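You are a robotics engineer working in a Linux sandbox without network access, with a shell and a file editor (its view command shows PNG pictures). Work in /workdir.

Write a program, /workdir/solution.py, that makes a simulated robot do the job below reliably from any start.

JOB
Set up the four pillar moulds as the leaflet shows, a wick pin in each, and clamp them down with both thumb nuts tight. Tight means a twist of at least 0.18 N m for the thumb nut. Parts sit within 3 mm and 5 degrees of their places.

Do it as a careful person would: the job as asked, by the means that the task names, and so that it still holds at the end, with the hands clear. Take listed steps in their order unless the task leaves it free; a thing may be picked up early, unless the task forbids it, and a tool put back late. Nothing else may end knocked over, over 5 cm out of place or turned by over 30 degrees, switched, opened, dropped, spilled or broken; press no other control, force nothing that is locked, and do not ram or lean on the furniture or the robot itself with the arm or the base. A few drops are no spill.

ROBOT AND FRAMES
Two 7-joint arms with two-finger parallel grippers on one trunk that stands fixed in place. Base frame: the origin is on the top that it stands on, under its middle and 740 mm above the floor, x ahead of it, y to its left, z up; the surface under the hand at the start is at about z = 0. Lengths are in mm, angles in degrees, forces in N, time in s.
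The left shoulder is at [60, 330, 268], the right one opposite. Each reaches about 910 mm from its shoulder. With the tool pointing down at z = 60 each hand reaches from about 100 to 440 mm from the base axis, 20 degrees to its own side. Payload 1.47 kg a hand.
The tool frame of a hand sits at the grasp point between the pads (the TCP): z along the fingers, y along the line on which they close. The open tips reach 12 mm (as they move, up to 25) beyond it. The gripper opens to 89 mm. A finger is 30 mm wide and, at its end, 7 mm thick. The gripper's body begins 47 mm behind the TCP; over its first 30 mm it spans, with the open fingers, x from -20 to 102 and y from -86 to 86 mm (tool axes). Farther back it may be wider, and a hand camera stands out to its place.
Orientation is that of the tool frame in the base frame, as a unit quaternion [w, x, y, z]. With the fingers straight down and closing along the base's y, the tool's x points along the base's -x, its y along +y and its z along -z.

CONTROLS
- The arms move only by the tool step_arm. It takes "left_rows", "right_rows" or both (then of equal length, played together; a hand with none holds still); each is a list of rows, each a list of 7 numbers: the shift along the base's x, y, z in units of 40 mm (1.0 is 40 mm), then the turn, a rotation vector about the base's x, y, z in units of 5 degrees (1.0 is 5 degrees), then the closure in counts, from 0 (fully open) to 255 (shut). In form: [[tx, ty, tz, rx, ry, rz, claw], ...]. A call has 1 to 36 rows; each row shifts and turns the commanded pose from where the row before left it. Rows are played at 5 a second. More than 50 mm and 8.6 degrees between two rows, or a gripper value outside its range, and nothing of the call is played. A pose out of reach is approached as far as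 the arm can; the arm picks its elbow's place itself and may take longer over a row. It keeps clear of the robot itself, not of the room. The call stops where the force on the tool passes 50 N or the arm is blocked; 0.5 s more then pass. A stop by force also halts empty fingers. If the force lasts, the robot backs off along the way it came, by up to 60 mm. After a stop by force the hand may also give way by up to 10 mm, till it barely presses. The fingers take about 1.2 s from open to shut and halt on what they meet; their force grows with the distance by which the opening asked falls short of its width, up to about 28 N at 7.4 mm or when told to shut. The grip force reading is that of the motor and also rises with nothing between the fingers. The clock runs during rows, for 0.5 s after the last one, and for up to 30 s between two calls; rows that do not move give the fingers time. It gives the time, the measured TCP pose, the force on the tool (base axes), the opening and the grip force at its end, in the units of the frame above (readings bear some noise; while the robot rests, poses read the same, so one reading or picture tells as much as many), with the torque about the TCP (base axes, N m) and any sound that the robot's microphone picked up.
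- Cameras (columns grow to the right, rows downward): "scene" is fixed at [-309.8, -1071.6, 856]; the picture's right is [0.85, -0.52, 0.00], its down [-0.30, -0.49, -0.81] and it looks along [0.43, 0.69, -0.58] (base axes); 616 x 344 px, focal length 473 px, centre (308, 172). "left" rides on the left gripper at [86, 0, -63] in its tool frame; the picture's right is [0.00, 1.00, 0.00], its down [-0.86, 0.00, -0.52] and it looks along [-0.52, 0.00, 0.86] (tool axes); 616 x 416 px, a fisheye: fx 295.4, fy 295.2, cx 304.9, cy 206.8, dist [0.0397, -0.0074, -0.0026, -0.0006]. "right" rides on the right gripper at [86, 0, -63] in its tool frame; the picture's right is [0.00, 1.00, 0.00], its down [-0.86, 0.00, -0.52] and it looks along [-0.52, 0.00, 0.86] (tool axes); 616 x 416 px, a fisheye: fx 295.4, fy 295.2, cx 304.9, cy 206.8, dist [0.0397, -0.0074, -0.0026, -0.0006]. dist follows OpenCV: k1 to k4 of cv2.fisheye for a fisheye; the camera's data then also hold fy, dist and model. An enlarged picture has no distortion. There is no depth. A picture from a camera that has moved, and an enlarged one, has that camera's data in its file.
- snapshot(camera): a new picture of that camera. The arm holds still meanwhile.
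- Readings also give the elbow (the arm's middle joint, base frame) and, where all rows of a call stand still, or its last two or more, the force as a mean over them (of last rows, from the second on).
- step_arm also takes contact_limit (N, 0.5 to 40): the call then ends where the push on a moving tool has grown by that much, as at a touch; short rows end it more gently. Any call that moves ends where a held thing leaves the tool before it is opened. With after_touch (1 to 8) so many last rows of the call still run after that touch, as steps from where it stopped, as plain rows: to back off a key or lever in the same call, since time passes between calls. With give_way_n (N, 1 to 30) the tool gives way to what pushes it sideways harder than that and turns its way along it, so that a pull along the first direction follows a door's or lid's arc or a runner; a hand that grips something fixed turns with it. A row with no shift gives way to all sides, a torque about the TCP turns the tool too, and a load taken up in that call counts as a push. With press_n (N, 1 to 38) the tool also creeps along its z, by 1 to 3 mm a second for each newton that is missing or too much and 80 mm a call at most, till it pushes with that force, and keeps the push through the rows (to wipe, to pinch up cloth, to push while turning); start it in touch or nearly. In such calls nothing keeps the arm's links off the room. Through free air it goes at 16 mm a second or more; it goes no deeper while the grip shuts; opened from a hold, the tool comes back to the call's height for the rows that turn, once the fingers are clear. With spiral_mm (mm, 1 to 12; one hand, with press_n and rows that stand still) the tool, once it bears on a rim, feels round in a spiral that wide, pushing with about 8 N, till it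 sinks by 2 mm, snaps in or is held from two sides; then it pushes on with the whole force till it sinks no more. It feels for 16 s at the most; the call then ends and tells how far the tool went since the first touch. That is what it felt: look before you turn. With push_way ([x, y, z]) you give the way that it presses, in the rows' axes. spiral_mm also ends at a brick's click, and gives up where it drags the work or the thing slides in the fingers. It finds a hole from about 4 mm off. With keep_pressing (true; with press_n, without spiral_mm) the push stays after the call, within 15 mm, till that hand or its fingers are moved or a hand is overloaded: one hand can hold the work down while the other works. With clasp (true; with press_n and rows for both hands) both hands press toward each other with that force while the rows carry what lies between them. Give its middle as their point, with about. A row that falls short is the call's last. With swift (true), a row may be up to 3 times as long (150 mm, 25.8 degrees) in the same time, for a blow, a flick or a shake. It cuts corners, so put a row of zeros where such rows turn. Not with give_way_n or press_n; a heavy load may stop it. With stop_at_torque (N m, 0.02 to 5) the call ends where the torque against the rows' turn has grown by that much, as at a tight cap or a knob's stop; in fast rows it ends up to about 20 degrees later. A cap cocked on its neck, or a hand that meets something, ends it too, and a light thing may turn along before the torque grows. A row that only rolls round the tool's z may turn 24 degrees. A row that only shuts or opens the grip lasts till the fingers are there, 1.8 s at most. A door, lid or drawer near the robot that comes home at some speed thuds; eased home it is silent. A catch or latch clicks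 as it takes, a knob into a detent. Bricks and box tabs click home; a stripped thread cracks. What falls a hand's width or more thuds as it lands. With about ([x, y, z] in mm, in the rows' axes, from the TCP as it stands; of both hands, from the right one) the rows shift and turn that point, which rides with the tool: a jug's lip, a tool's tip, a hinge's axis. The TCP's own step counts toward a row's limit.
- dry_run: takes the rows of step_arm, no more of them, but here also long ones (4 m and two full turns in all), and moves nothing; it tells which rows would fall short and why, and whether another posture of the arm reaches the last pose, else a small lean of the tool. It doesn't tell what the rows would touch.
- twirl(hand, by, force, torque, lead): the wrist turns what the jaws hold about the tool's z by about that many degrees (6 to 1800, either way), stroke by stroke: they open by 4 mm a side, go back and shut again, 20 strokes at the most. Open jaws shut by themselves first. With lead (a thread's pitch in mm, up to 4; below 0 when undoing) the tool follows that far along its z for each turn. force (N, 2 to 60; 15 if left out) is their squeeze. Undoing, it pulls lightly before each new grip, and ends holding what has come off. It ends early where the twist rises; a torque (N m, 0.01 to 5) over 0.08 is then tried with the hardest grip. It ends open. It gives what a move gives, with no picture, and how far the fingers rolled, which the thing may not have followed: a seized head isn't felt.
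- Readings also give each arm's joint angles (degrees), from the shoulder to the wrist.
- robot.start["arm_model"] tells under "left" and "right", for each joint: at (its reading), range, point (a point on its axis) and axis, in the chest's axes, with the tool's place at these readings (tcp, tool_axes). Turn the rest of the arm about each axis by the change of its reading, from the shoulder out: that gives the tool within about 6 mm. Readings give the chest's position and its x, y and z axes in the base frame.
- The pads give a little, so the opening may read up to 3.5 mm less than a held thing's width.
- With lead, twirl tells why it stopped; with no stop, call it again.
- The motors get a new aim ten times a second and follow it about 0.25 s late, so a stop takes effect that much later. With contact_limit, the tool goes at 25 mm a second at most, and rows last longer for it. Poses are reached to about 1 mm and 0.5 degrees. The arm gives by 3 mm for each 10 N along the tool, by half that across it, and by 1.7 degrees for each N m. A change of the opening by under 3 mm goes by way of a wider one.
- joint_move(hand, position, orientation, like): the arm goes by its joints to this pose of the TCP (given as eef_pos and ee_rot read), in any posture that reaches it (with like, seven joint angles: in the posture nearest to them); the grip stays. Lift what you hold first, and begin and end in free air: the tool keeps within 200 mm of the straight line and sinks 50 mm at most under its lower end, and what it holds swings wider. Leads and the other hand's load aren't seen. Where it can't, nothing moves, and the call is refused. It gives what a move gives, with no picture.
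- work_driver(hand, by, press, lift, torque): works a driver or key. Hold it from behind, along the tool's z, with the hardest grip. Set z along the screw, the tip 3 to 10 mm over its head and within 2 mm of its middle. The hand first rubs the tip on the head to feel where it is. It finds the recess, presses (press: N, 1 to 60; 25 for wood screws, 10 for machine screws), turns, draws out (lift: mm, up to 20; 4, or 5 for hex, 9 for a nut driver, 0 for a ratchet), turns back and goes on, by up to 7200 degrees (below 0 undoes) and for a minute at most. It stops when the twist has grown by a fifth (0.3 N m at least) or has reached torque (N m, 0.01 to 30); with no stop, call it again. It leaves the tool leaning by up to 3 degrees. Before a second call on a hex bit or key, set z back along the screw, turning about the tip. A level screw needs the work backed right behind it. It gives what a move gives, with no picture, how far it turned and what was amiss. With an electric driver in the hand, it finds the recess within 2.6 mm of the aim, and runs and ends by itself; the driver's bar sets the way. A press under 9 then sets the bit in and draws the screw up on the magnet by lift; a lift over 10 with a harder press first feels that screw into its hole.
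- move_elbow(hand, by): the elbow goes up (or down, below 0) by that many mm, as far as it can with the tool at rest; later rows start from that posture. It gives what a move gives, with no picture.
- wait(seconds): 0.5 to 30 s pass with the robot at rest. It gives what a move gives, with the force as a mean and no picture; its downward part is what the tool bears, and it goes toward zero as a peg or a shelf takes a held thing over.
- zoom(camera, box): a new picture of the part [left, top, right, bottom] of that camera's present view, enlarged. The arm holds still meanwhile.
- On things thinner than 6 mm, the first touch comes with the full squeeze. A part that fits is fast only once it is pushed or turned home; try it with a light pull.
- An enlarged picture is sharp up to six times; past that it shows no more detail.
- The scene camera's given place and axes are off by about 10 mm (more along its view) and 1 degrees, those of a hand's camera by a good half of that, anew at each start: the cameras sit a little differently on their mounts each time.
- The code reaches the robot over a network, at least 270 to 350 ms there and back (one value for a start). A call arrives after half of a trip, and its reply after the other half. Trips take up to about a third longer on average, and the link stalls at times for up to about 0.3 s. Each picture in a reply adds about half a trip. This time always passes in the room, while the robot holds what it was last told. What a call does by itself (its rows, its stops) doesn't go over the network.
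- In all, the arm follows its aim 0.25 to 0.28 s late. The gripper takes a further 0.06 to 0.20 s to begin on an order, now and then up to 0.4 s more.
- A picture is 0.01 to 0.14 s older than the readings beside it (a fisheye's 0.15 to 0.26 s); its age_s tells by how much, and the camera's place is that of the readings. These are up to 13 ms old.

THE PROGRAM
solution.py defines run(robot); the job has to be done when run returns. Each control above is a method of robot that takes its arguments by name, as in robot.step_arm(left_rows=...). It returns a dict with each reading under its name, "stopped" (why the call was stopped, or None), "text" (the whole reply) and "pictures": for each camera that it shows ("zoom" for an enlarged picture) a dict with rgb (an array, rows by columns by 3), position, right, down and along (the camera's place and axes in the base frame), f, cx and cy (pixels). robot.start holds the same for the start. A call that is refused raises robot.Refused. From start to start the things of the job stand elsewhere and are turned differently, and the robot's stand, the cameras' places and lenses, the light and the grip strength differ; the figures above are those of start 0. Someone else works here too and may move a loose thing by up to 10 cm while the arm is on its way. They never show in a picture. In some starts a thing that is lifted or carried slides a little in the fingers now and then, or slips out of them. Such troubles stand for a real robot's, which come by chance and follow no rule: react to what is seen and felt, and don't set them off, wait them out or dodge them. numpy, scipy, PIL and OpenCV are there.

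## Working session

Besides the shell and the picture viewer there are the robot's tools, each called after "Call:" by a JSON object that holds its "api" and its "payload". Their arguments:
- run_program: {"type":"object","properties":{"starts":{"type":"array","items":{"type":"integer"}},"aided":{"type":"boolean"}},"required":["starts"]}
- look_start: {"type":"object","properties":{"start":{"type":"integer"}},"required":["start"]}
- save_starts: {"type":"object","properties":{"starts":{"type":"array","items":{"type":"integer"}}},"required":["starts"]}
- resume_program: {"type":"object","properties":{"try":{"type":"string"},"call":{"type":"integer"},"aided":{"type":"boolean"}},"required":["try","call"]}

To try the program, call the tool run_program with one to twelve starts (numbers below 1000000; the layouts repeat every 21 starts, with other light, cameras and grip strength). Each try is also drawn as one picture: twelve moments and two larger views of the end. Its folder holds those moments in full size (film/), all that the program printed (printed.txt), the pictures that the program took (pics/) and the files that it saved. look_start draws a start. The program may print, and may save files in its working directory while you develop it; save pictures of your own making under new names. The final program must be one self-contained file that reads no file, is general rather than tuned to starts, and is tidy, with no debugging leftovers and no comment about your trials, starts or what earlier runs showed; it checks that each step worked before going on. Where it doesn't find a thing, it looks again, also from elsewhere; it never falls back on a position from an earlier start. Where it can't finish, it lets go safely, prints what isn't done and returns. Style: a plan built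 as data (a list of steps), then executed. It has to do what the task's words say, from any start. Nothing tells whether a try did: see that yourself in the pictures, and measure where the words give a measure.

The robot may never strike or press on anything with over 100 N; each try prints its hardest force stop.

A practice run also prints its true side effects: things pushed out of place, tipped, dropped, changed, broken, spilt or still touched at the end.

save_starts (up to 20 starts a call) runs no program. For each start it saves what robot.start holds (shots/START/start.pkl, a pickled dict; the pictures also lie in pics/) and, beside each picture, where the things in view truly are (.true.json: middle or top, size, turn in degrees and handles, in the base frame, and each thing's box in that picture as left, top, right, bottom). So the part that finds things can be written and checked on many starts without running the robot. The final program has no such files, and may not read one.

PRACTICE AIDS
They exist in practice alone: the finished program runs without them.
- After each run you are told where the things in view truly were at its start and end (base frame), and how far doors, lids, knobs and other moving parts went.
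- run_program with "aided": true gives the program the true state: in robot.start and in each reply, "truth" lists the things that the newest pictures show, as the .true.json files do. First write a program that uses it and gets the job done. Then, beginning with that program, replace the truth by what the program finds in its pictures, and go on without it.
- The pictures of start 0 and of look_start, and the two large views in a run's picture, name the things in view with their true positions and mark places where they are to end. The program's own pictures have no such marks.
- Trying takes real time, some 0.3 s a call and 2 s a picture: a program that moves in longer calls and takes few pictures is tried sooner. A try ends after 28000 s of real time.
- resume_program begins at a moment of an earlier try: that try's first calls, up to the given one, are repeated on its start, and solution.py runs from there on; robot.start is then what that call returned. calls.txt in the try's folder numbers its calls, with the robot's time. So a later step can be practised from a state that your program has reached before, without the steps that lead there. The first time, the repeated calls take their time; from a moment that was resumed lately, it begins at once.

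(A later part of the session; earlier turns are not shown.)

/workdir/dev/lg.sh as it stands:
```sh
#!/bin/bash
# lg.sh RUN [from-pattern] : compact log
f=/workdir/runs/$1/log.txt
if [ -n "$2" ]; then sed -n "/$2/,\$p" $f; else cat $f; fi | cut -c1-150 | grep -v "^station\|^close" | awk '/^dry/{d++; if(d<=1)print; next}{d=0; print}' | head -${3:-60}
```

Call:
{"api": "run_program", "payload": {"starts": [23,67,69,64,59,28,31,36,62,45,51,56]}}

```text
start 23: the program ran to its end; ended at 1601 s after 827 calls; force stops 0; side effects: none; picture: runs/023_start23/film.png
truly, at the start (base frame, mm): mould base plate middle [252.0, 67.0, 70.0], turned -90.0 degrees; wick pin middle [262.0, -205.0, 50.0], turned -74.0 degrees; widest mould tube middle [471.0, 347.0, 45.0], turned -61.0 degrees; red centring cap middle [132.0, 114.0, 7.0], turned 63.0 degrees; yellow mould foot middle [179.0, 356.0, 10.0], turned 6.0 degrees; wick pin middle [341.0, -198.0, 50.0], turned -112.0 degrees; wide mould tube middle [298.0, 311.0, 45.0], turned -158.0 degrees; yellow centring cap middle [131.0, -64.0, 7.0], turned 112.0 degrees; green mould foot middle [22.0, 225.0, 10.0], turned -32.0 degrees; wick pin middle [389.0, -131.0, 50.0], turned -102.0 degrees; slim mould tube middle [369.0, 401.0, 45.0], turned -58.0 degrees; green centring cap middle [218.0, -279.0, 7.0], turned -107.0 degrees; blue mould foot middle [438.0, 273.0, 10.0], turned 96.0 degrees; wick pin middle [341.0, -259.0, 50.0], turned -58.0 degrees; slimmest mould tube middle [161.0, 261.0, 45.0], turned 104.0 degrees; blue centring cap middle [434.0, -285.0, 7.0], turned 64.0 degrees
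truly, at the end (base frame, mm): mould base plate middle [252.0, 67.0, 70.0], turned -90.0 degrees; red mould foot middle [251.0, 166.0, 20.0], turned 154.0 degrees; wick pin middle [253.0, -36.0, 65.0], turned -43.0 degrees; widest mould tube middle [252.0, 167.0, 65.0], turned 35.0 degrees; red centring cap middle [253.0, 167.0, 109.0], turned 93.0 degrees; yellow mould foot middle [252.0, 92.0, 20.0], turned -98.0 degrees; wide mould tube middle [252.0, 93.0, 65.0], turned 157.0 degrees; yellow centring cap middle [252.0, 93.0, 109.0], turned 132.0 degrees; green mould foot middle [253.0, 25.0, 20.0], turned -141.0 degrees; wick pin middle [252.0, 24.0, 65.0], turned -72.0 degrees; slim mould tube middle [252.0, 25.0, 65.0], turned -140.0 degrees; green centring cap middle [252.0, 25.0, 109.0], turned -47.0 degrees; blue mould foot middle [252.0, -36.0, 20.0], turned 15.0 degrees; wick pin middle [252.0, 92.0, 65.0], turned 2.0 degrees; slimmest mould tube middle [252.0, -36.0, 65.0], turned -156.0 degrees; blue centring cap middle [252.0, -35.0, 109.0], turned 113.0 degrees
set in the tube of the red mould: the left arm did not get through (stopped in row 15 (left hand): the held thing left the tool; the commanded pose is now the measured one)
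set in the bar: the bar is not where it was
Stopped: the bar is nowhere to be seen.
Not done: set in the bar; screw on the nut at the red end; run down the nut at the red end; screw on the nut at the blue end; run down the nut at the blue end; tighten the nut at the blue end; tighten the nut at the red end.

start 67: the program ran to its end; ended at 2190 s after 1063 calls; force stops 0; side effects: none; picture: runs/023_start67/film.png
truly, at the start (base frame, mm): mould base plate middle [319.0, 65.0, 70.0], turned -90.0 degrees; red mould foot middle [333.0, 334.0, 10.0], turned -95.0 degrees; wick pin middle [367.0, -161.0, 50.0], turned -96.0 degrees; widest mould tube middle [163.0, 448.0, 45.0], turned -32.0 degrees; red centring cap middle [404.0, -343.0, 7.0], turned 35.0 degrees; yellow mould foot middle [229.0, 308.0, 10.0], turned 151.0 degrees; wick pin middle [284.0, -216.0, 50.0], turned -55.0 degrees; wide mould tube middle [321.0, 431.0, 45.0], turned 136.0 degrees; yellow centring cap middle [320.0, -352.0, 7.0], turned 178.0 degrees; green mould foot middle [72.0, 230.0, 10.0], turned 140.0 degrees; wick pin middle [463.0, -115.0, 50.0], turned -83.0 degrees; slim mould tube middle [207.0, 28.0, 45.0], turned 73.0 degrees; green centring cap middle [427.0, -229.0, 7.0], turned 40.0 degrees; blue mould foot middle [408.0, 357.0, 10.0], turned -24.0 degrees; wick pin middle [334.0, -284.0, 50.0], turned -62.0 degrees; slimmest mould tube middle [264.0, -263.0, 45.0], turned 173.0 degrees
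truly, at the end (base frame, mm): mould base plate middle [316.0, 67.0, 70.0], turned -91.0 degrees; red mould foot middle [318.0, 166.0, 20.0], turned -105.0 degrees; widest mould tube middle [318.0, 166.0, 65.0], turned -125.0 degrees; red centring cap middle [318.0, 167.0, 109.0], turned 115.0 degrees; yellow mould foot middle [316.0, 93.0, 20.0], turned 141.0 degrees; wick pin middle [315.0, -39.0, 65.0], turned -17.0 degrees; wide mould tube middle [316.0, 93.0, 65.0], turned 65.0 degrees; yellow centring cap middle [315.0, 93.0, 109.0], turned -114.0 degrees; green mould foot middle [315.0, 25.0, 20.0], turned 149.0 degrees; slim mould tube middle [315.0, 25.0, 65.0], turned 93.0 degrees; green centring cap middle [314.0, 25.0, 109.0], turned 70.0 degrees; blue mould foot middle [315.0, -38.0, 20.0], turned -142.0 degrees; slimmest mould tube middle [315.0, -38.0, 65.0], turned -147.0 degrees; blue centring cap middle [315.0, -38.0, 109.0], turned -13.0 degrees; clamp bar middle [426.0, 88.0, 15.0], turned 104.0 degrees; thumb nut middle [536.0, 363.0, 9.0], turned -140.0 degrees
set in the foot of the yellow mould: the left arm did not get through (stopped in row 12 (left hand): the held thing left the tool; the commanded pose is now the measured one)
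set in the foot of the blue mould: the blue foot is not where it was
set in the foot of the blue mould: the blue foot is not where it was
set in the pin of the blue mould: the right arm did not get through (stopped in row 12 (right hand): the held thing left the tool; the commanded pose is now the measured one)
set in the pin of the blue mould: the pin is not where it was
set in the bar: the bar is not where it was
Stopped: the bar is nowhere to be seen.
Not done: set in the bar; screw on the nut at the red end; run down the nut at the red end; screw on the nut at the blue end; run down the nut at the blue end; tighten the nut at the blue end; tighten the nut at the red end.

start 69: the program ran to its end; ended at 1710 s after 859 calls; force stops 0; side effects: none; picture: runs/023_start69/film.png
truly, at the start (base frame, mm): mould base plate middle [389.0, 192.0, 70.0], turned -95.0 degrees; red mould foot middle [247.0, 152.0, 10.0], turned 6.0 degrees; wick pin middle [388.0, -112.0, 50.0], turned -64.0 degrees; widest mould tube middle [537.0, 394.0, 45.0], turned -65.0 degrees; red centring cap middle [420.0, -259.0, 7.0], turned -60.0 degrees; yellow mould foot middle [326.0, 544.0, 10.0], turned -114.0 degrees; wick pin middle [335.0, -41.0, 50.0], turned -126.0 degrees; wide mould tube middle [661.0, 446.0, 45.0], turned -28.0 degrees; yellow centring cap middle [119.0, 4.0, 7.0], turned -163.0 degrees; green mould foot middle [499.0, 500.0, 10.0], turned 172.0 degrees; wick pin middle [455.0, -136.0, 50.0], turned -122.0 degrees; slim mould tube middle [415.0, 421.0, 45.0], turned 58.0 degrees; green centring cap middle [247.0, -242.0, 7.0], turned 144.0 degrees; blue mould foot middle [248.0, 330.0, 10.0], turned 85.0 degrees; wick pin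 middle [495.0, -189.0, 50.0], turned -98.0 degrees; slimmest mould tube middle [325.0, 457.0, 45.0], turned -112.0 degrees
truly, at the end (base frame, mm): mould base plate middle [389.0, 192.0, 70.0], turned -95.0 degrees; red mould foot middle [397.0, 291.0, 21.0], turned 7.0 degrees; wick pin middle [397.0, 291.0, 66.0], turned -14.0 degrees; widest mould tube middle [397.0, 291.0, 65.0], turned -72.0 degrees; red centring cap middle [397.0, 291.0, 109.0], turned -6.0 degrees; yellow mould foot middle [390.0, 219.0, 21.0], turned -170.0 degrees; wick pin middle [380.0, 88.0, 65.0], turned -133.0 degrees; wide mould tube middle [391.0, 219.0, 65.0], turned -60.0 degrees; yellow centring cap middle [393.0, 219.0, 109.0], turned -59.0 degrees; green mould foot middle [384.0, 150.0, 20.0], turned 137.0 degrees; wick pin middle [391.0, 218.0, 66.0], turned -96.0 degrees; slim mould tube middle [384.0, 150.0, 65.0], turned 3.0 degrees; green centring cap middle [384.0, 149.0, 109.0], turned 177.0 degrees; blue mould foot middle [380.0, 88.0, 20.0], turned 97.0 degrees; wick pin middle [383.0, 149.0, 65.0], turned 12.0 degrees; slimmest mould tube middle [380.0, 88.0, 65.0], turned -177.0 degrees
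set in the foot of the yellow mould: the yellow foot is not where it was
set in the pin of the green mould: the pin would not go in
set in the bar: the bar is not where it was
Stopped: the bar is nowhere to be seen.
Not done: set in the bar; screw on the nut at the red end; run down the nut at the red end; screw on the nut at the blue end; run down the nut at the blue end; tighten the nut at the blue end; tighten the nut at the red end.

start 64: the program ran to its end; ended at 1525 s after 809 calls; force stops 0; side effects: carousel fir tipped; carousel fir tipped; carousel fir was pushed out of place; carousel fir was pushed out of place; picture: runs/023_start64/film.png
truly, at the start (base frame, mm): mould base plate middle [394.0, 106.0, 70.0], turned -96.0 degrees; red mould foot middle [454.0, 351.0, 10.0], turned 176.0 degrees; wick pin middle [389.0, -92.0, 50.0], turned -90.0 degrees; widest mould tube middle [526.0, 352.0, 45.0], turned -85.0 degrees; red centring cap middle [292.0, -189.0, 7.0], turned -53.0 degrees; yellow mould foot middle [213.0, 351.0, 10.0], turned -87.0 degrees; wick pin middle [424.0, -184.0, 50.0], turned -59.0 degrees; wide mould tube middle [426.0, 457.0, 45.0], turned -36.0 degrees; yellow centring cap middle [276.0, 113.0, 7.0], turned -71.0 degrees; green mould foot middle [366.0, 348.0, 10.0], turned -36.0 degrees; wick pin middle [503.0, -122.0, 50.0], turned -119.0 degrees; slim mould tube middle [70.0, 227.0, 45.0], turned 177.0 degrees; green centring cap middle [262.0, 16.0, 7.0], turned -146.0 degrees; blue mould foot middle [351.0, 453.0, 10.0], turned -27.0 degrees; wick pin middle [511.0, -178.0, 50.0], turned -61.0 degrees; slimmest mould tube middle [236.0, 184.0, 45.0], turned 78.0 degrees
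truly, at the end (base frame, mm): mould base plate middle [394.0, 106.0, 70.0], turned -96.0 degrees; red mould foot middle [405.0, 205.0, 20.0], turned -100.0 degrees; wick pin middle [391.0, 64.0, 65.0], turned -67.0 degrees; widest mould tube middle [406.0, 205.0, 65.0], turned -95.0 degrees; red centring cap middle [406.0, 205.0, 109.0], turned -18.0 degrees; yellow mould foot middle [397.0, 131.0, 20.0], turned -180.0 degrees; wide mould tube middle [396.0, 132.0, 65.0], turned -20.0 degrees; yellow centring cap middle [396.0, 131.0, 109.0], turned -51.0 degrees; green mould foot middle [390.0, 64.0, 20.0], turned -69.0 degrees; wick pin middle [397.0, 132.0, 65.0], turned -116.0 degrees; slim mould tube middle [390.0, 63.0, 65.0], turned -159.0 degrees; green centring cap middle [390.0, 63.0, 109.0], turned -121.0 degrees; blue mould foot middle [384.0, 2.0, 20.0], turned -111.0 degrees; wick pin middle [385.0, 2.0, 65.0], turned -56.0 degrees; slimmest mould tube middle [384.0, 2.0, 65.0], turned 70.0 degrees; blue centring cap middle [385.0, 1.0, 109.0], turned -20.0 degrees
set in the tube of the red mould: the left arm did not get through (stopped in row 8 (left hand): the held thing left the tool; the commanded pose is now the measured one)
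set in the tube of the yellow mould: the left arm did not get through (stopped in row 8 (left hand): the held thing left the tool; the commanded pose is now the measured one)
set in the bar: the bar is not where it was
Stopped: the bar is nowhere to be seen.
Not done: set in the bar; screw on the nut at the red end; run down the nut at the red end; screw on the nut at the blue end; run down the nut at the blue end; tighten the nut at the blue end; tighten the nut at the red end.

start 59: the program ran to its end; ended at 1454 s after 763 calls; force stops 0; side effects: none; picture: runs/023_start59/film.png
truly, at the start (base frame, mm): mould base plate middle [374.0, 147.0, 70.0], turned -92.0 degrees; red mould foot middle [365.0, 496.0, 10.0], turned -116.0 degrees; wick pin middle [404.0, -152.0, 50.0], turned -62.0 degrees; widest mould tube middle [477.0, 391.0, 45.0], turned 115.0 degrees; red centring cap middle [310.0, -143.0, 7.0], turned -21.0 degrees; yellow mould foot middle [177.0, 157.0, 10.0], turned -142.0 degrees; wick pin middle [431.0, -227.0, 50.0], turned -78.0 degrees; wide mould tube middle [519.0, 467.0, 45.0], turned 68.0 degrees; yellow centring cap middle [170.0, -66.0, 7.0], turned 147.0 degrees; green mould foot middle [598.0, 399.0, 10.0], turned -34.0 degrees; wick pin middle [444.0, -98.0, 50.0], turned -60.0 degrees; slim mould tube middle [375.0, 374.0, 45.0], turned 84.0 degrees; green centring cap middle [288.0, -323.0, 7.0], turned -140.0 degrees; blue mould foot middle [198.0, 290.0, 10.0], turned 77.0 degrees; wick pin middle [552.0, -197.0, 50.0], turned -64.0 degrees; slimmest mould tube middle [387.0, -90.0, 45.0], turned 97.0 degrees
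truly, at the end (base frame, mm): mould base plate middle [374.0, 147.0, 70.0], turned -92.0 degrees; red mould foot middle [378.0, 248.0, 20.0], turned -154.0 degrees; wick pin middle [375.0, 173.0, 65.0], turned -32.0 degrees; widest mould tube middle [379.0, 248.0, 65.0], turned 83.0 degrees; red centring cap middle [378.0, 248.0, 109.0], turned 18.0 degrees; yellow mould foot middle [376.0, 173.0, 20.0], turned -153.0 degrees; wick pin middle [378.0, 249.0, 65.0], turned -40.0 degrees; wide mould tube middle [376.0, 173.0, 65.0], turned 36.0 degrees; yellow centring cap middle [376.0, 173.0, 109.0], turned -166.0 degrees; green mould foot middle [373.0, 106.0, 20.0], turned -86.0 degrees; wick pin middle [373.0, 106.0, 65.0], turned -42.0 degrees; slim mould tube middle [374.0, 106.0, 65.0], turned 52.0 degrees; green centring cap middle [373.0, 106.0, 109.0], turned -83.0 degrees; blue mould foot middle [370.0, 44.0, 20.0], turned 156.0 degrees; slimmest mould tube middle [370.0, 44.0, 65.0], turned 114.0 degrees; blue centring cap middle [369.0, 44.0, 109.0], turned 61.0 degrees
set in the foot of the red mould: the red foot is not where it was
set in the bar: the bar is not where it was
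Stopped: the bar is nowhere to be seen.
Not done: set in the bar; screw on the nut at the red end; run down the nut at the red end; screw on the nut at the blue end; run down the nut at the blue end; tighten the nut at the blue end; tighten the nut at the red end.

start 28: the program ran to its end; ended at 2397 s after 1025 calls; force stops 0; side effects: none; picture: runs/023_start28/film.png
truly, at the start (base frame, mm): mould base plate middle [368.0, 119.0, 70.0], turned -88.0 degrees; red mould foot middle [202.0, 80.0, 10.0], turned -48.0 degrees; wick pin middle [420.0, -157.0, 50.0], turned -78.0 degrees; widest mould tube middle [507.0, 343.0, 45.0], turned 57.0 degrees; red centring cap middle [357.0, -309.0, 7.0], turned -47.0 degrees; yellow mould foot middle [235.0, 215.0, 10.0], turned 154.0 degrees; wick pin middle [462.0, -220.0, 50.0], turned -78.0 degrees; wide mould tube middle [237.0, 320.0, 45.0], turned -6.0 degrees; yellow centring cap middle [638.0, -212.0, 7.0], turned -45.0 degrees; green mould foot middle [630.0, 360.0, 10.0], turned 2.0 degrees; wick pin middle [470.0, -149.0, 50.0], turned -53.0 degrees; slim mould tube middle [384.0, 366.0, 45.0], turned -119.0 degrees; green centring cap middle [262.0, -192.0, 7.0], turned -101.0 degrees; blue mould foot middle [310.0, 459.0, 10.0], turned -98.0 degrees; wick pin middle [443.0, -260.0, 50.0], turned -88.0 degrees; slimmest mould tube middle [173.0, -35.0, 45.0], turned -114.0 degrees
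truly, at the end (base frame, mm): 
Not done: set in the foot of the red mould; set in the foot of the yellow mould; set in the foot of the green mould; set in the foot of the blue mould; set in the pin of the red mould; set in the pin of the yellow mould; set in the pin of the green mould; set in the pin of the blue mould; set in the tube of the red mould; set in the tube of the yellow mould; set in the tube of the green mould; set in the tube of the blue mould; set in the cap of the red mould; set in the cap of the yellow mould; set in the cap of the green mould; set in the cap of the blue mould; set in the bar; screw on the nut at the red end; run down the nut at the red end; screw on the nut at the blue end; run down the nut at the blue end; tighten the nut at the blue end; tighten the nut at the red end.

start 31: the program ran to its end; ended at 1835 s after 843 calls; force stops 0; side effects: none; picture: runs/023_start31/film.png
truly, at the start (base frame, mm): mould base plate middle [369.0, 15.0, 70.0], turned -90.0 degrees; red mould foot middle [144.0, 63.0, 10.0], turned 154.0 degrees; wick pin middle [406.0, -221.0, 50.0], turned -72.0 degrees; widest mould tube middle [257.0, 388.0, 45.0], turned 12.0 degrees; red centring cap middle [85.0, -170.0, 7.0], turned -45.0 degrees; yellow mould foot middle [157.0, 158.0, 10.0], turned -17.0 degrees; wick pin middle [344.0, -299.0, 50.0], turned -94.0 degrees; wide mould tube middle [508.0, 272.0, 45.0], turned -168.0 degrees; yellow centring cap middle [176.0, -370.0, 7.0], turned 130.0 degrees; green mould foot middle [494.0, 350.0, 10.0], turned -104.0 degrees; wick pin middle [468.0, -181.0, 50.0], turned -85.0 degrees; slim mould tube middle [423.0, 293.0, 45.0], turned -119.0 degrees; green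 centring cap middle [208.0, -271.0, 7.0], turned -152.0 degrees; blue mould foot middle [225.0, 258.0, 10.0], turned -157.0 degrees; wick pin middle [516.0, -281.0, 50.0], turned -67.0 degrees; slimmest mould tube middle [280.0, 105.0, 45.0], turned 23.0 degrees
truly, at the end (base frame, mm): mould base plate middle [369.0, 15.0, 70.0], turned -90.0 degrees; red mould foot middle [143.0, 63.0, 10.0], turned 154.0 degrees; wick pin middle [406.0, -221.0, 50.0], turned -72.0 degrees; widest mould tube middle [257.0, 388.0, 45.0], turned 12.0 degrees; red centring cap middle [77.0, -178.0, 7.0], turned -44.0 degrees; yellow mould foot middle [157.0, 158.0, 10.0], turned -17.0 degrees; wick pin middle [344.0, -299.0, 50.0], turned -94.0 degrees; wide mould tube middle [508.0, 272.0, 45.0], turned -168.0 degrees; yellow centring cap middle [176.0, -370.0, 7.0], turned 130.0 degrees; green mould foot middle [494.0, 350.0, 10.0], turned -104.0 degrees; wick pin middle [514.0, -241.0, 7.0], turned -149.0 degrees; slim mould tube middle [423.0, 293.0, 45.0], turned -119.0 degrees; green centring cap middle [214.0, -275.0, 7.0], turned -158.0 degrees; blue mould foot middle [225.0, 258.0, 10.0], turned -157.0 degrees; wick pin middle [516.0, -281.0, 50.0], turned -67.0 degrees; slimmest mould tube middle [210.0, -63.0, 45.0], turned -111.0 degrees
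Not done: set in the foot of the red mould; set in the foot of the yellow mould; set in the foot of the green mould; set in the foot of the blue mould; set in the pin of the red mould; set in the pin of the yellow mould; set in the pin of the green mould; set in the pin of the blue mould; set in the tube of the red mould; set in the tube of the yellow mould; set in the tube of the green mould; set in the tube of the blue mould; set in the cap of the red mould; set in the cap of the yellow mould; set in the cap of the green mould; set in the cap of the blue mould; set in the bar; screw on the nut at the red end; run down the nut at the red end; screw on the nut at the blue end; run down the nut at the blue end; tighten the nut at the blue end; tighten the nut at the red end.

start 36: the program ran to its end; ended at 1936 s after 850 calls; force stops 0; side effects: none; picture: runs/023_start36/film.png
truly, at the start (base frame, mm): mould base plate middle [388.0, 119.0, 70.0], turned -90.0 degrees; red mould foot middle [201.0, 513.0, 10.0], turned -80.0 degrees; wick pin middle [463.0, -77.0, 50.0], turned -115.0 degrees; widest mould tube middle [283.0, 411.0, 45.0], turned 99.0 degrees; red centring cap middle [274.0, -261.0, 7.0], turned 142.0 degrees; yellow mould foot middle [198.0, 274.0, 10.0], turned 139.0 degrees; wick pin middle [409.0, -112.0, 50.0], turned -65.0 degrees; wide mould tube middle [488.0, 435.0, 45.0], turned 73.0 degrees; yellow centring cap middle [313.0, -118.0, 7.0], turned 15.0 degrees; green mould foot middle [258.0, 4.0, 10.0], turned -154.0 degrees; wick pin middle [462.0, -171.0, 50.0], turned -99.0 degrees; slim mould tube middle [640.0, 345.0, 45.0], turned -90.0 degrees; green centring cap middle [368.0, -230.0, 7.0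], turned -137.0 degrees; blue mould foot middle [594.0, 458.0, 10.0], turned 16.0 degrees; wick pin middle [445.0, -244.0, 50.0], turned -81.0 degrees; slimmest mould tube middle [271.0, 176.0, 45.0], turned 51.0 degrees
truly, at the end (base frame, mm): mould base plate middle [388.0, 119.0, 70.0], turned -90.0 degrees; red mould foot middle [201.0, 513.0, 10.0], turned -80.0 degrees; wick pin middle [463.0, -77.0, 50.0], turned -115.0 degrees; widest mould tube middle [300.0, 360.0, 45.0], turned -105.0 degrees; red centring cap middle [274.0, -261.0, 7.0], turned 142.0 degrees; yellow mould foot middle [198.0, 274.0, 10.0], turned 139.0 degrees; wick pin middle [392.0, -359.0, 50.0], turned 64.0 degrees; wide mould tube middle [488.0, 435.0, 45.0], turned 73.0 degrees; yellow centring cap middle [313.0, -118.0, 7.0], turned 15.0 degrees; green mould foot middle [258.0, 4.0, 10.0], turned -154.0 degrees; wick pin middle [462.0, -171.0, 50.0], turned -99.0 degrees; slim mould tube middle [640.0, 345.0, 45.0], turned -90.0 degrees; green centring cap middle [368.0, -230.0, 7.0], turned -137.0 degrees; blue mould foot middle [344.0, 359.0, 20.0], turned 178.0 degrees; wick pin middle [445.0, -244.0, 50.0], turned -81.0 degrees; slimmest mould tube middle [271.0, 176.0, 45.0], turned 51.0 degrees
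Not done: set in the foot of the red mould; set in the foot of the yellow mould; set in the foot of the green mould; set in the foot of the blue mould; set in the pin of the red mould; set in the pin of the yellow mould; set in the pin of the green mould; set in the pin of the blue mould; set in the tube of the red mould; set in the tube of the yellow mould; set in the tube of the green mould; set in the tube of the blue mould; set in the cap of the red mould; set in the cap of the yellow mould; set in the cap of the green mould; set in the cap of the blue mould; set in the bar; screw on the nut at the red end; run down the nut at the red end; screw on the nut at the blue end; run down the nut at the blue end; tighten the nut at the blue end; tighten the nut at the red end.

start 62: the program ran to its end; ended at 2274 s after 986 calls; force stops 0; side effects: none; picture: runs/023_start62/film.png
truly, at the start (base frame, mm): mould base plate middle [379.0, -83.0, 70.0], turned -93.0 degrees; red mould foot middle [133.0, 217.0, 10.0], turned 57.0 degrees; wick pin middle [430.0, -304.0, 50.0], turned -68.0 degrees; widest mould tube middle [468.0, 156.0, 45.0], turned -112.0 degrees; red centring cap middle [239.0, -423.0, 7.0], turned 52.0 degrees; yellow mould foot middle [379.0, 232.0, 10.0], turned -67.0 degrees; wick pin middle [366.0, -418.0, 50.0], turned -72.0 degrees; wide mould tube middle [577.0, 174.0, 45.0], turned 18.0 degrees; yellow centring cap middle [401.0, -520.0, 7.0], turned 136.0 degrees; green mould foot middle [142.0, 123.0, 10.0], turned -8.0 degrees; wick pin middle [494.0, -318.0, 50.0], turned -59.0 degrees; slim mould tube middle [575.0, 272.0, 45.0], turned 46.0 degrees; green centring cap middle [180.0, -142.0, 7.0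], turned -137.0 degrees; blue mould foot middle [226.0, 286.0, 10.0], turned 133.0 degrees; wick pin middle [454.0, -404.0, 50.0], turned -64.0 degrees; slimmest mould tube middle [309.0, 124.0, 45.0], turned -99.0 degrees
truly, at the end (base frame, mm): mould base plate middle [379.0, -83.0, 70.0], turned -93.0 degrees; red mould foot middle [133.0, 217.0, 10.0], turned 57.0 degrees; wick pin middle [430.0, -304.0, 50.0], turned -68.0 degrees; widest mould tube middle [272.0, 149.0, 45.0], turned -65.0 degrees; red centring cap middle [239.0, -423.0, 7.0], turned 52.0 degrees; yellow mould foot middle [379.0, 233.0, 10.0], turned -67.0 degrees; wick pin middle [211.0, -1.0, 50.0], turned -46.0 degrees; wide mould tube middle [577.0, 174.0, 45.0], turned 18.0 degrees; yellow centring cap middle [401.0, -520.0, 7.0], turned 136.0 degrees; green mould foot middle [142.0, 123.0, 10.0], turned -8.0 degrees; wick pin middle [494.0, -318.0, 50.0], turned -59.0 degrees; slim mould tube middle [575.0, 272.0, 45.0], turned 46.0 degrees; green centring cap middle [180.0, -142.0, 7.0], turned -137.0 degrees; blue mould foot middle [226.0, 286.0, 10.0], turned 133.0 degrees; wick pin middle [454.0, -404.0, 50.0], turned -64.0 degrees; slimmest mould tube middle [423.0, -13.0, 31.0], turned -121.0 degrees
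Not done: set in the foot of the red mould; set in the foot of the yellow mould; set in the foot of the green mould; set in the foot of the blue mould; set in the pin of the red mould; set in the pin of the yellow mould; set in the pin of the green mould; set in the pin of the blue mould; set in the tube of the red mould; set in the tube of the yellow mould; set in the tube of the green mould; set in the tube of the blue mould; set in the cap of the red mould; set in the cap of the yellow mould; set in the cap of the green mould; set in the cap of the blue mould; set in the bar; screw on the nut at the red end; run down the nut at the red end; screw on the nut at the blue end; run down the nut at the blue end; tighten the nut at the blue end; tighten the nut at the red end.

start 45: the program ran to its end; ended at 1150 s after 524 calls; force stops 0; side effects: none; picture: runs/023_start45/film.png
truly, at the start (base frame, mm): mould base plate middle [376.0, 73.0, 70.0], turned -89.0 degrees; red mould foot middle [207.0, 17.0, 10.0], turned -176.0 degrees; wick pin middle [421.0, -171.0, 50.0], turned -61.0 degrees; widest mould tube middle [151.0, 415.0, 45.0], turned -29.0 degrees; red centring cap middle [327.0, -222.0, 7.0], turned -97.0 degrees; yellow mould foot middle [230.0, 130.0, 10.0], turned -98.0 degrees; wick pin middle [392.0, -277.0, 50.0], turned -73.0 degrees; wide mould tube middle [279.0, 433.0, 45.0], turned 142.0 degrees; yellow centring cap middle [391.0, -380.0, 7.0], turned -137.0 degrees; wick pin middle [500.0, -152.0, 50.0], turned -59.0 degrees; slim mould tube middle [328.0, 327.0, 45.0], turned 17.0 degrees; green centring cap middle [595.0, -343.0, 7.0], turned -109.0 degrees; blue mould foot middle [403.0, 316.0,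 10.0], turned 3.0 degrees; wick pin middle [458.0, -308.0, 50.0], turned -72.0 degrees; slimmest mould tube middle [415.0, 384.0, 45.0], turned -7.0 degrees; blue centring cap middle [254.0, -75.0, 7.0], turned -87.0 degrees
truly, at the end (base frame, mm): mould base plate middle [375.0, 73.0, 70.0], turned -89.0 degrees; red mould foot middle [373.0, 173.0, 20.0], turned -121.0 degrees; wick pin middle [373.0, 174.0, 65.0], turned -39.0 degrees; widest mould tube middle [151.0, 415.0, 45.0], turned -29.0 degrees; red centring cap middle [327.0, -222.0, 7.0], turned -97.0 degrees; yellow mould foot middle [375.0, 99.0, 20.0], turned -86.0 degrees; wick pin middle [376.0, 30.0, 65.0], turned -41.0 degrees; wide mould tube middle [279.0, 433.0, 45.0], turned 142.0 degrees; yellow centring cap middle [391.0, -380.0, 7.0], turned -137.0 degrees; green mould foot middle [375.0, 31.0, 20.0], turned 121.0 degrees; wick pin middle [413.0, -61.0, 20.0], turned -74.0 degrees; slim mould tube middle [328.0, 327.0, 45.0], turned 17.0 degrees; green centring cap middle [595.0, -343.0, 7.0], turned -109.0 degrees; blue mould foot middle [377.0, -30.0, 20.0], turned -175.0 degrees; wick pin middle [375.0, 100.0, 65.0], turned -20.0 degrees; slimmest mould tube middle [415.0, 384.0, 45.0], turned -7.0 degrees
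set in the foot of the red mould: the red foot is not where it was
set in the pin of the red mould: dropped on purpose
set in the pin of the blue mould: the pin is out of the fingers' reach
set in the pin of the blue mould: the pin is out of the fingers' reach
set in the pin of the blue mould: the pin is out of the fingers' reach
set in the pin of the blue mould: the pin is out of the fingers' reach
set in the pin of the blue mould: the pin is out of the fingers' reach
set in the pin of the blue mould: the pin is out of the fingers' reach
Stopped: could not set in the pin of the blue mould.
Not done: set in the pin of the blue mould; set in the tube of the red mould; set in the tube of the yellow mould; set in the tube of the green mould; set in the tube of the blue mould; set in the cap of the red mould; set in the cap of the yellow mould; set in the cap of the green mould; set in the cap of the blue mould; set in the bar; screw on the nut at the red end; run down the nut at the red end; screw on the nut at the blue end; run down the nut at the blue end; tighten the nut at the blue end; tighten the nut at the red end.

start 51: the program ran to its end; ended at 2170 s after 1280 calls; force stops 0; side effects: none; picture: runs/023_start51/film.png
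truly, at the start (base frame, mm): mould base plate middle [325.0, 89.0, 70.0], turned -95.0 degrees; red mould foot middle [212.0, 136.0, 10.0], turned -93.0 degrees; wick pin middle [364.0, -147.0, 50.0], turned -89.0 degrees; widest mould tube middle [530.0, 342.0, 45.0], turned 157.0 degrees; red centring cap middle [101.0, -133.0, 7.0], turned -39.0 degrees; yellow mould foot middle [331.0, 351.0, 10.0], turned 108.0 degrees; wick pin middle [406.0, -171.0, 50.0], turned -88.0 degrees; wide mould tube middle [389.0, 435.0, 45.0], turned 78.0 degrees; yellow centring cap middle [210.0, 55.0, 7.0], turned 98.0 degrees; green mould foot middle [112.0, 512.0, 10.0], turned -95.0 degrees; wick pin middle [451.0, -112.0, 50.0], turned -73.0 degrees; slim mould tube middle [245.0, 431.0, 45.0], turned -103.0 degrees; green centring cap middle [100.0, -227.0, 7.0], turned -23.0 degrees; blue mould foot middle [148.0, 280.0, 10.0], turned -96.0 degrees; wick pin middle [530.0, -206.0, 50.0], turned -98.0 degrees; slimmest mould tube middle [364.0, 510.0, 45.0], turned -102.0 degrees
truly, at the end (base frame, mm): mould base plate middle [321.0, 90.0, 70.0], turned -97.0 degrees; red mould foot middle [333.0, 190.0, 20.0], turned -49.0 degrees; wick pin middle [325.0, 117.0, 65.0], turned -53.0 degrees; widest mould tube middle [333.0, 191.0, 65.0], turned 131.0 degrees; red centring cap middle [333.0, 192.0, 109.0], turned -54.0 degrees; yellow mould foot middle [325.0, 116.0, 20.0], turned 61.0 degrees; wick pin middle [307.0, -13.0, 65.0], turned -66.0 degrees; wide mould tube middle [324.0, 116.0, 65.0], turned -122.0 degrees; yellow centring cap middle [324.0, 115.0, 109.0], turned 53.0 degrees; green mould foot middle [316.0, 49.0, 20.0], turned 119.0 degrees; wick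 pin middle [317.0, 49.0, 65.0], turned -46.0 degrees; slim mould tube middle [317.0, 49.0, 65.0], turned 171.0 degrees; green centring cap middle [317.0, 49.0, 109.0], turned -49.0 degrees; blue mould foot middle [307.0, -13.0, 20.0], turned 99.0 degrees; wick pin middle [333.0, 190.0, 65.0], turned -52.0 degrees; slimmest mould tube middle [307.0, -13.0, 65.0], turned 153.0 degrees
set in the foot of the red mould: the red foot is not where it was
set in the foot of the blue mould: there is no place to put the blue foot down
set in the foot of the blue mould: there is no place to put the blue foot down
set in the foot of the blue mould: the blue foot is not where it was
set in the tube of the yellow mould: dropped on purpose
set in the cap of the blue mould: the blue cap is not where it was
set in the bar: the bar is not where it was
Stopped: the bar is nowhere to be seen.
Not done: set in the bar; screw on the nut at the red end; run down the nut at the red end; screw on the nut at the blue end; run down the nut at the blue end; tighten the nut at the blue end; tighten the nut at the red end.

start 56: the program ran to its end; ended at 346 s after 165 calls; force stops 0; side effects: none; picture: runs/023_start56/film.png
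truly, at the start (base frame, mm): mould base plate middle [328.0, 174.0, 70.0], turned -88.0 degrees; red mould foot middle [517.0, 527.0, 10.0], turned -176.0 degrees; wick pin middle [277.0, -105.0, 50.0], turned -68.0 degrees; widest mould tube middle [283.0, 457.0, 45.0], turned -125.0 degrees; red centring cap middle [388.0, -301.0, 7.0], turned 126.0 degrees; yellow mould foot middle [84.0, 191.0, 10.0], turned 7.0 degrees; wick pin middle [407.0, -113.0, 50.0], turned -62.0 degrees; wide mould tube middle [208.0, 289.0, 45.0], turned -166.0 degrees; yellow centring cap middle [199.0, 171.0, 7.0], turned -173.0 degrees; green mould foot middle [304.0, 568.0, 10.0], turned 96.0 degrees; wick pin middle [442.0, -30.0, 50.0], turned -58.0 degrees; slim mould tube middle [140.0, 456.0, 45.0], turned 124.0 degrees; green centring cap middle [503.0, -236.0, 7.0], turned 76.0 degrees; blue mould foot middle [186.0, 519.0, 10.0], turned 9.0 degrees; wick pin middle [414.0, -181.0, 50.0], turned -98.0 degrees; slimmest mould tube middle [123.0, 96.0, 45.0], turned -4.0 degrees
truly, at the end (base frame, mm): mould base plate middle [328.0, 174.0, 70.0], turned -88.0 degrees; red mould foot middle [517.0, 527.0, 10.0], turned -176.0 degrees; wick pin middle [277.0, -105.0, 50.0], turned -68.0 degrees; widest mould tube middle [283.0, 457.0, 45.0], turned -125.0 degrees; red centring cap middle [388.0, -301.0, 7.0], turned 126.0 degrees; yellow mould foot middle [84.0, 191.0, 10.0], turned 7.0 degrees; wick pin middle [407.0, -113.0, 50.0], turned -62.0 degrees; wide mould tube middle [208.0, 289.0, 45.0], turned -166.0 degrees; yellow centring cap middle [199.0, 171.0, 7.0], turned -173.0 degrees; green mould foot middle [304.0, 568.0, 10.0], turned 96.0 degrees; wick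 pin middle [442.0, -30.0, 50.0], turned -58.0 degrees; slim mould tube middle [140.0, 456.0, 45.0], turned 124.0 degrees; green centring cap middle [503.0, -236.0, 7.0], turned 76.0 degrees; blue mould foot middle [186.0, 519.0, 10.0], turned 9.0 degrees; wick pin middle [414.0, -181.0, 50.0], turned -98.0 degrees; slimmest mould tube middle [123.0, 96.0, 45.0], turned -4.0 degrees
Stopped: not found: yellow foot.
Not done: set in the foot of the red mould; set in the foot of the yellow mould; set in the foot of the green mould; set in the foot of the blue mould; set in the pin of the red mould; set in the pin of the yellow mould; set in the pin of the green mould; set in the pin of the blue mould; set in the tube of the red mould; set in the tube of the yellow mould; set in the tube of the green mould; set in the tube of the blue mould; set in the cap of the red mould; set in the cap of the yellow mould; set in the cap of the green mould; set in the cap of the blue mould; set in the bar; screw on the nut at the red end; run down the nut at the red end; screw on the nut at the blue end; run down the nut at the blue end; tighten the nut at the blue end; tighten the nut at the red end.
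```

```bash
cd /workdir; for s in 23 67 69 64 59 51; do echo "--- $s"; dev/lg.sh 023_start$s "STEP set in the bar" 14; done; grep -h MODE runs/023_start*/log.txt
```

```text
--- 23
STEP set in the bar call 561 t=1042
stud [-0.36  0.16  0.  ] 1.0 [111]
stud [0.05 0.09 0.  ] 1.0 [112]
park ('left', array([-51.1, -37.8,  91.5, 117.8,  41.6,  67.6,  30.5])) 
study bar [342.11  82.42   7.27] 98.35 90.9 0.79 0.32 [113]
study bar [342.11  82.42   7.27] 98.35 90.9 0.79 0.32 [114]
study bar [342.11  82.42   7.27] 98.35 90.9 0.79 0.32 [115]
study bar [342.11  82.42   7.27] 98.35 90.9 0.79 0.32 [116]
TROUBLE the bar is not where it was 
again ['bar'] 
study bar [342.26  82.89   8.07] 98.33 89.03 0.83 0.32 [121]
study bar [342.26  82.89   8.07] 98.33 89.03 0.83 0.32 [122]
study bar [342.26  82.89   8.07] 98.33 89.03 0.83 0.32 [123]
study bar [342.26  82.89   8.07] 98.33 89.03 0.83 0.32 [124]
--- 67
STEP set in the bar call 771 t=1563
stud [4.86 3.5  0.  ] 0.89 [154]
stud [-1.95 -3.69  0.  ] 1.0 [155]
park ('left', array([-47.3, -51.1,  85.4, 110.7,  51.9,  80.3,  93.6])) 
study bar [424.86  86.62   7.71] 104.03 2.75 0.96 0.32 [156]
study bar [424.86  86.62   7.71] 104.03 2.75 0.96 0.32 [157]
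study bar [424.86  86.62   7.71] 104.03 2.75 0.96 0.32 [158]
study bar [424.86  86.62   7.71] 104.03 2.75 0.96 0.32 [159]
TROUBLE the bar is not where it was 
again ['bar'] 
study bar [424.87  86.65   8.14] 104.04 2.91 0.96 0.32 [164]
study bar [424.87  86.65   8.14] 104.04 2.91 0.96 0.32 [165]
study bar [424.87  86.65   8.14] 104.04 2.91 0.96 0.32 [166]
study bar [424.87  86.65   8.14] 104.04 2.91 0.96 0.32 [167]
--- 69
STEP set in the bar call 586 t=1140
stud [0.13 1.31 0.  ] 1.0 [120]
stud [-0.28 -0.32  0.  ] 1.0 [121]
park ('left', array([-31.6, -17.2,  71.4, 126.6,  18.5,  60.3,  99.9])) 
study bar [491.02 145.57  13.25] 89.51 0.11 0.99 0.33 [122]
study bar [491.02 145.57  13.25] 89.51 0.11 0.99 0.33 [123]
study bar [491.02 145.57  13.25] 89.51 0.11 0.99 0.33 [124]
study bar [491.02 145.57  13.25] 89.51 0.11 0.99 0.33 [125]
TROUBLE the bar is not where it was 
again ['bar', 'nut'] 
study bar [490.98 145.35  13.32] 89.48 0.1 0.99 0.33 [130]
study bar [490.98 145.35  13.32] 89.48 0.1 0.99 0.33 [131]
study bar [490.98 145.35  13.32] 89.48 0.1 0.99 0.33 [132]
study bar [490.98 145.35  13.32] 89.48 0.1 0.99 0.33 [133]
--- 64
STEP set in the bar call 567 t=1058
stud [-0.99  0.02  0.  ] 1.0 [116]
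stud [-0.95  0.54  0.  ] 1.0 [117]
study bar [498.46 115.85  13.84] 90.01 0.2 0.96 0.33 [118]
study bar [498.46 115.85  13.84] 90.01 0.2 0.96 0.33 [119]
study bar [498.46 115.85  13.84] 90.01 0.2 0.96 0.33 [120]
study bar [498.46 115.85  13.84] 90.01 0.2 0.96 0.33 [121]
TROUBLE the bar is not where it was 
again ['bar'] 
study bar [498.24 115.55  14.15] 90.02 0.22 0.99 0.33 [126]
study bar [498.24 115.55  14.15] 90.02 0.22 0.99 0.33 [127]
study bar [498.24 115.55  14.15] 90.02 0.22 0.99 0.33 [128]
study bar [498.24 115.55  14.15] 90.02 0.22 0.99 0.33 [129]
likely bar [498.8  115.47  19.98] 0.15 0.9 1.0 
--- 59
STEP set in the bar call 507 t=915
stud [0.46 0.08 0.  ] 1.0 [106]
stud [-0.19 -0.04  0.  ] 1.0 [107]
park ('left', array([-97. , -29.7, 128.7,  97.6,  25.2,  64.9,  22.6])) 
study bar [503.66  89.33  13.82] 88.17 0.27 0.98 0.33 [108]
study bar [503.66  89.33  13.82] 88.17 0.27 0.98 0.33 [109]
study bar [503.66  89.33  13.82] 88.17 0.27 0.98 0.33 [110]
study bar [503.66  89.33  13.82] 88.17 0.27 0.98 0.33 [111]
TROUBLE the bar is not where it was 
again ['bar'] 
park ('left', array([ -45.1,    9.3,   60.9,  119.9,   -9.6,   56.2, -160.9])) 
study bar [503.61  89.22  13.92] 88.23 0.17 0.97 0.33 [116]
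study bar [503.61  89.22  13.92] 88.23 0.17 0.97 0.33 [117]
study bar [503.61  89.22  13.92] 88.23 0.17 0.97 0.33 [118]
--- 51
STEP set in the bar call 1037 t=1644
stud [ 5.96 -2.13  0.  ] 1.0 [149]
stud [-2.94  0.37  0.  ] 1.0 [150]
park ('left', array([-39.2, -33.8,  86.7, 118. ,  36.6,  68.9, 101.9])) 
park ('left', array([-27.1,  15. ,  69.6, 117. , -16.5,  58.9,  55.3])) 
study bar [444.2  160.45  14.2 ] 94.88 0.27 0.98 0.33 [151]
study bar [444.2  160.45  14.2 ] 94.88 0.27 0.98 0.33 [152]
study bar [444.2  160.45  14.2 ] 94.88 0.27 0.98 0.33 [153]
study bar [444.2  160.45  14.2 ] 94.88 0.27 0.98 0.33 [154]
TROUBLE the bar is not where it was 
again ['bar'] 
study bar [444.4  160.39  14.18] 94.92 0.26 0.96 0.33 [159]
study bar [444.4  160.39  14.18] 94.92 0.26 0.96 0.33 [160]
study bar [444.4  160.39  14.18] 94.92 0.26 0.96 0.33 [161]
MODE 2 None /workdir/runs/023_start23 
MODE 7 ('drop', ['pin', 'tube', 'cap', 'pin', 'nut', 'foot']) /workdir/runs/023_start28 
MODE 10 ('drop', ['tube', 'pin', 'nut', 'cap', 'tube', 'bar']) /workdir/runs/023_start31 
MODE 15 ('drop', ['cap', 'pin', 'tube', 'foot', 'nut', 'pin']) /workdir/runs/023_start36 
MODE 3 ('inj', [('pin', None), ('cap', 'green')]) /workdir/runs/023_start45 
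MODE 9 ('inj', [('tube', 'yellow'), ('nut', None)]) /workdir/runs/023_start51 
MODE 17 None /workdir/runs/023_start59 
MODE 20 ('drop', ['nut', 'tube', 'pin', 'bar', 'cap', 'tube']) /workdir/runs/023_start62 
MODE 1 None /workdir/runs/023_start64 
MODE 4 None /workdir/runs/023_start67 
MODE 6 None /workdir/runs/023_start69 
```

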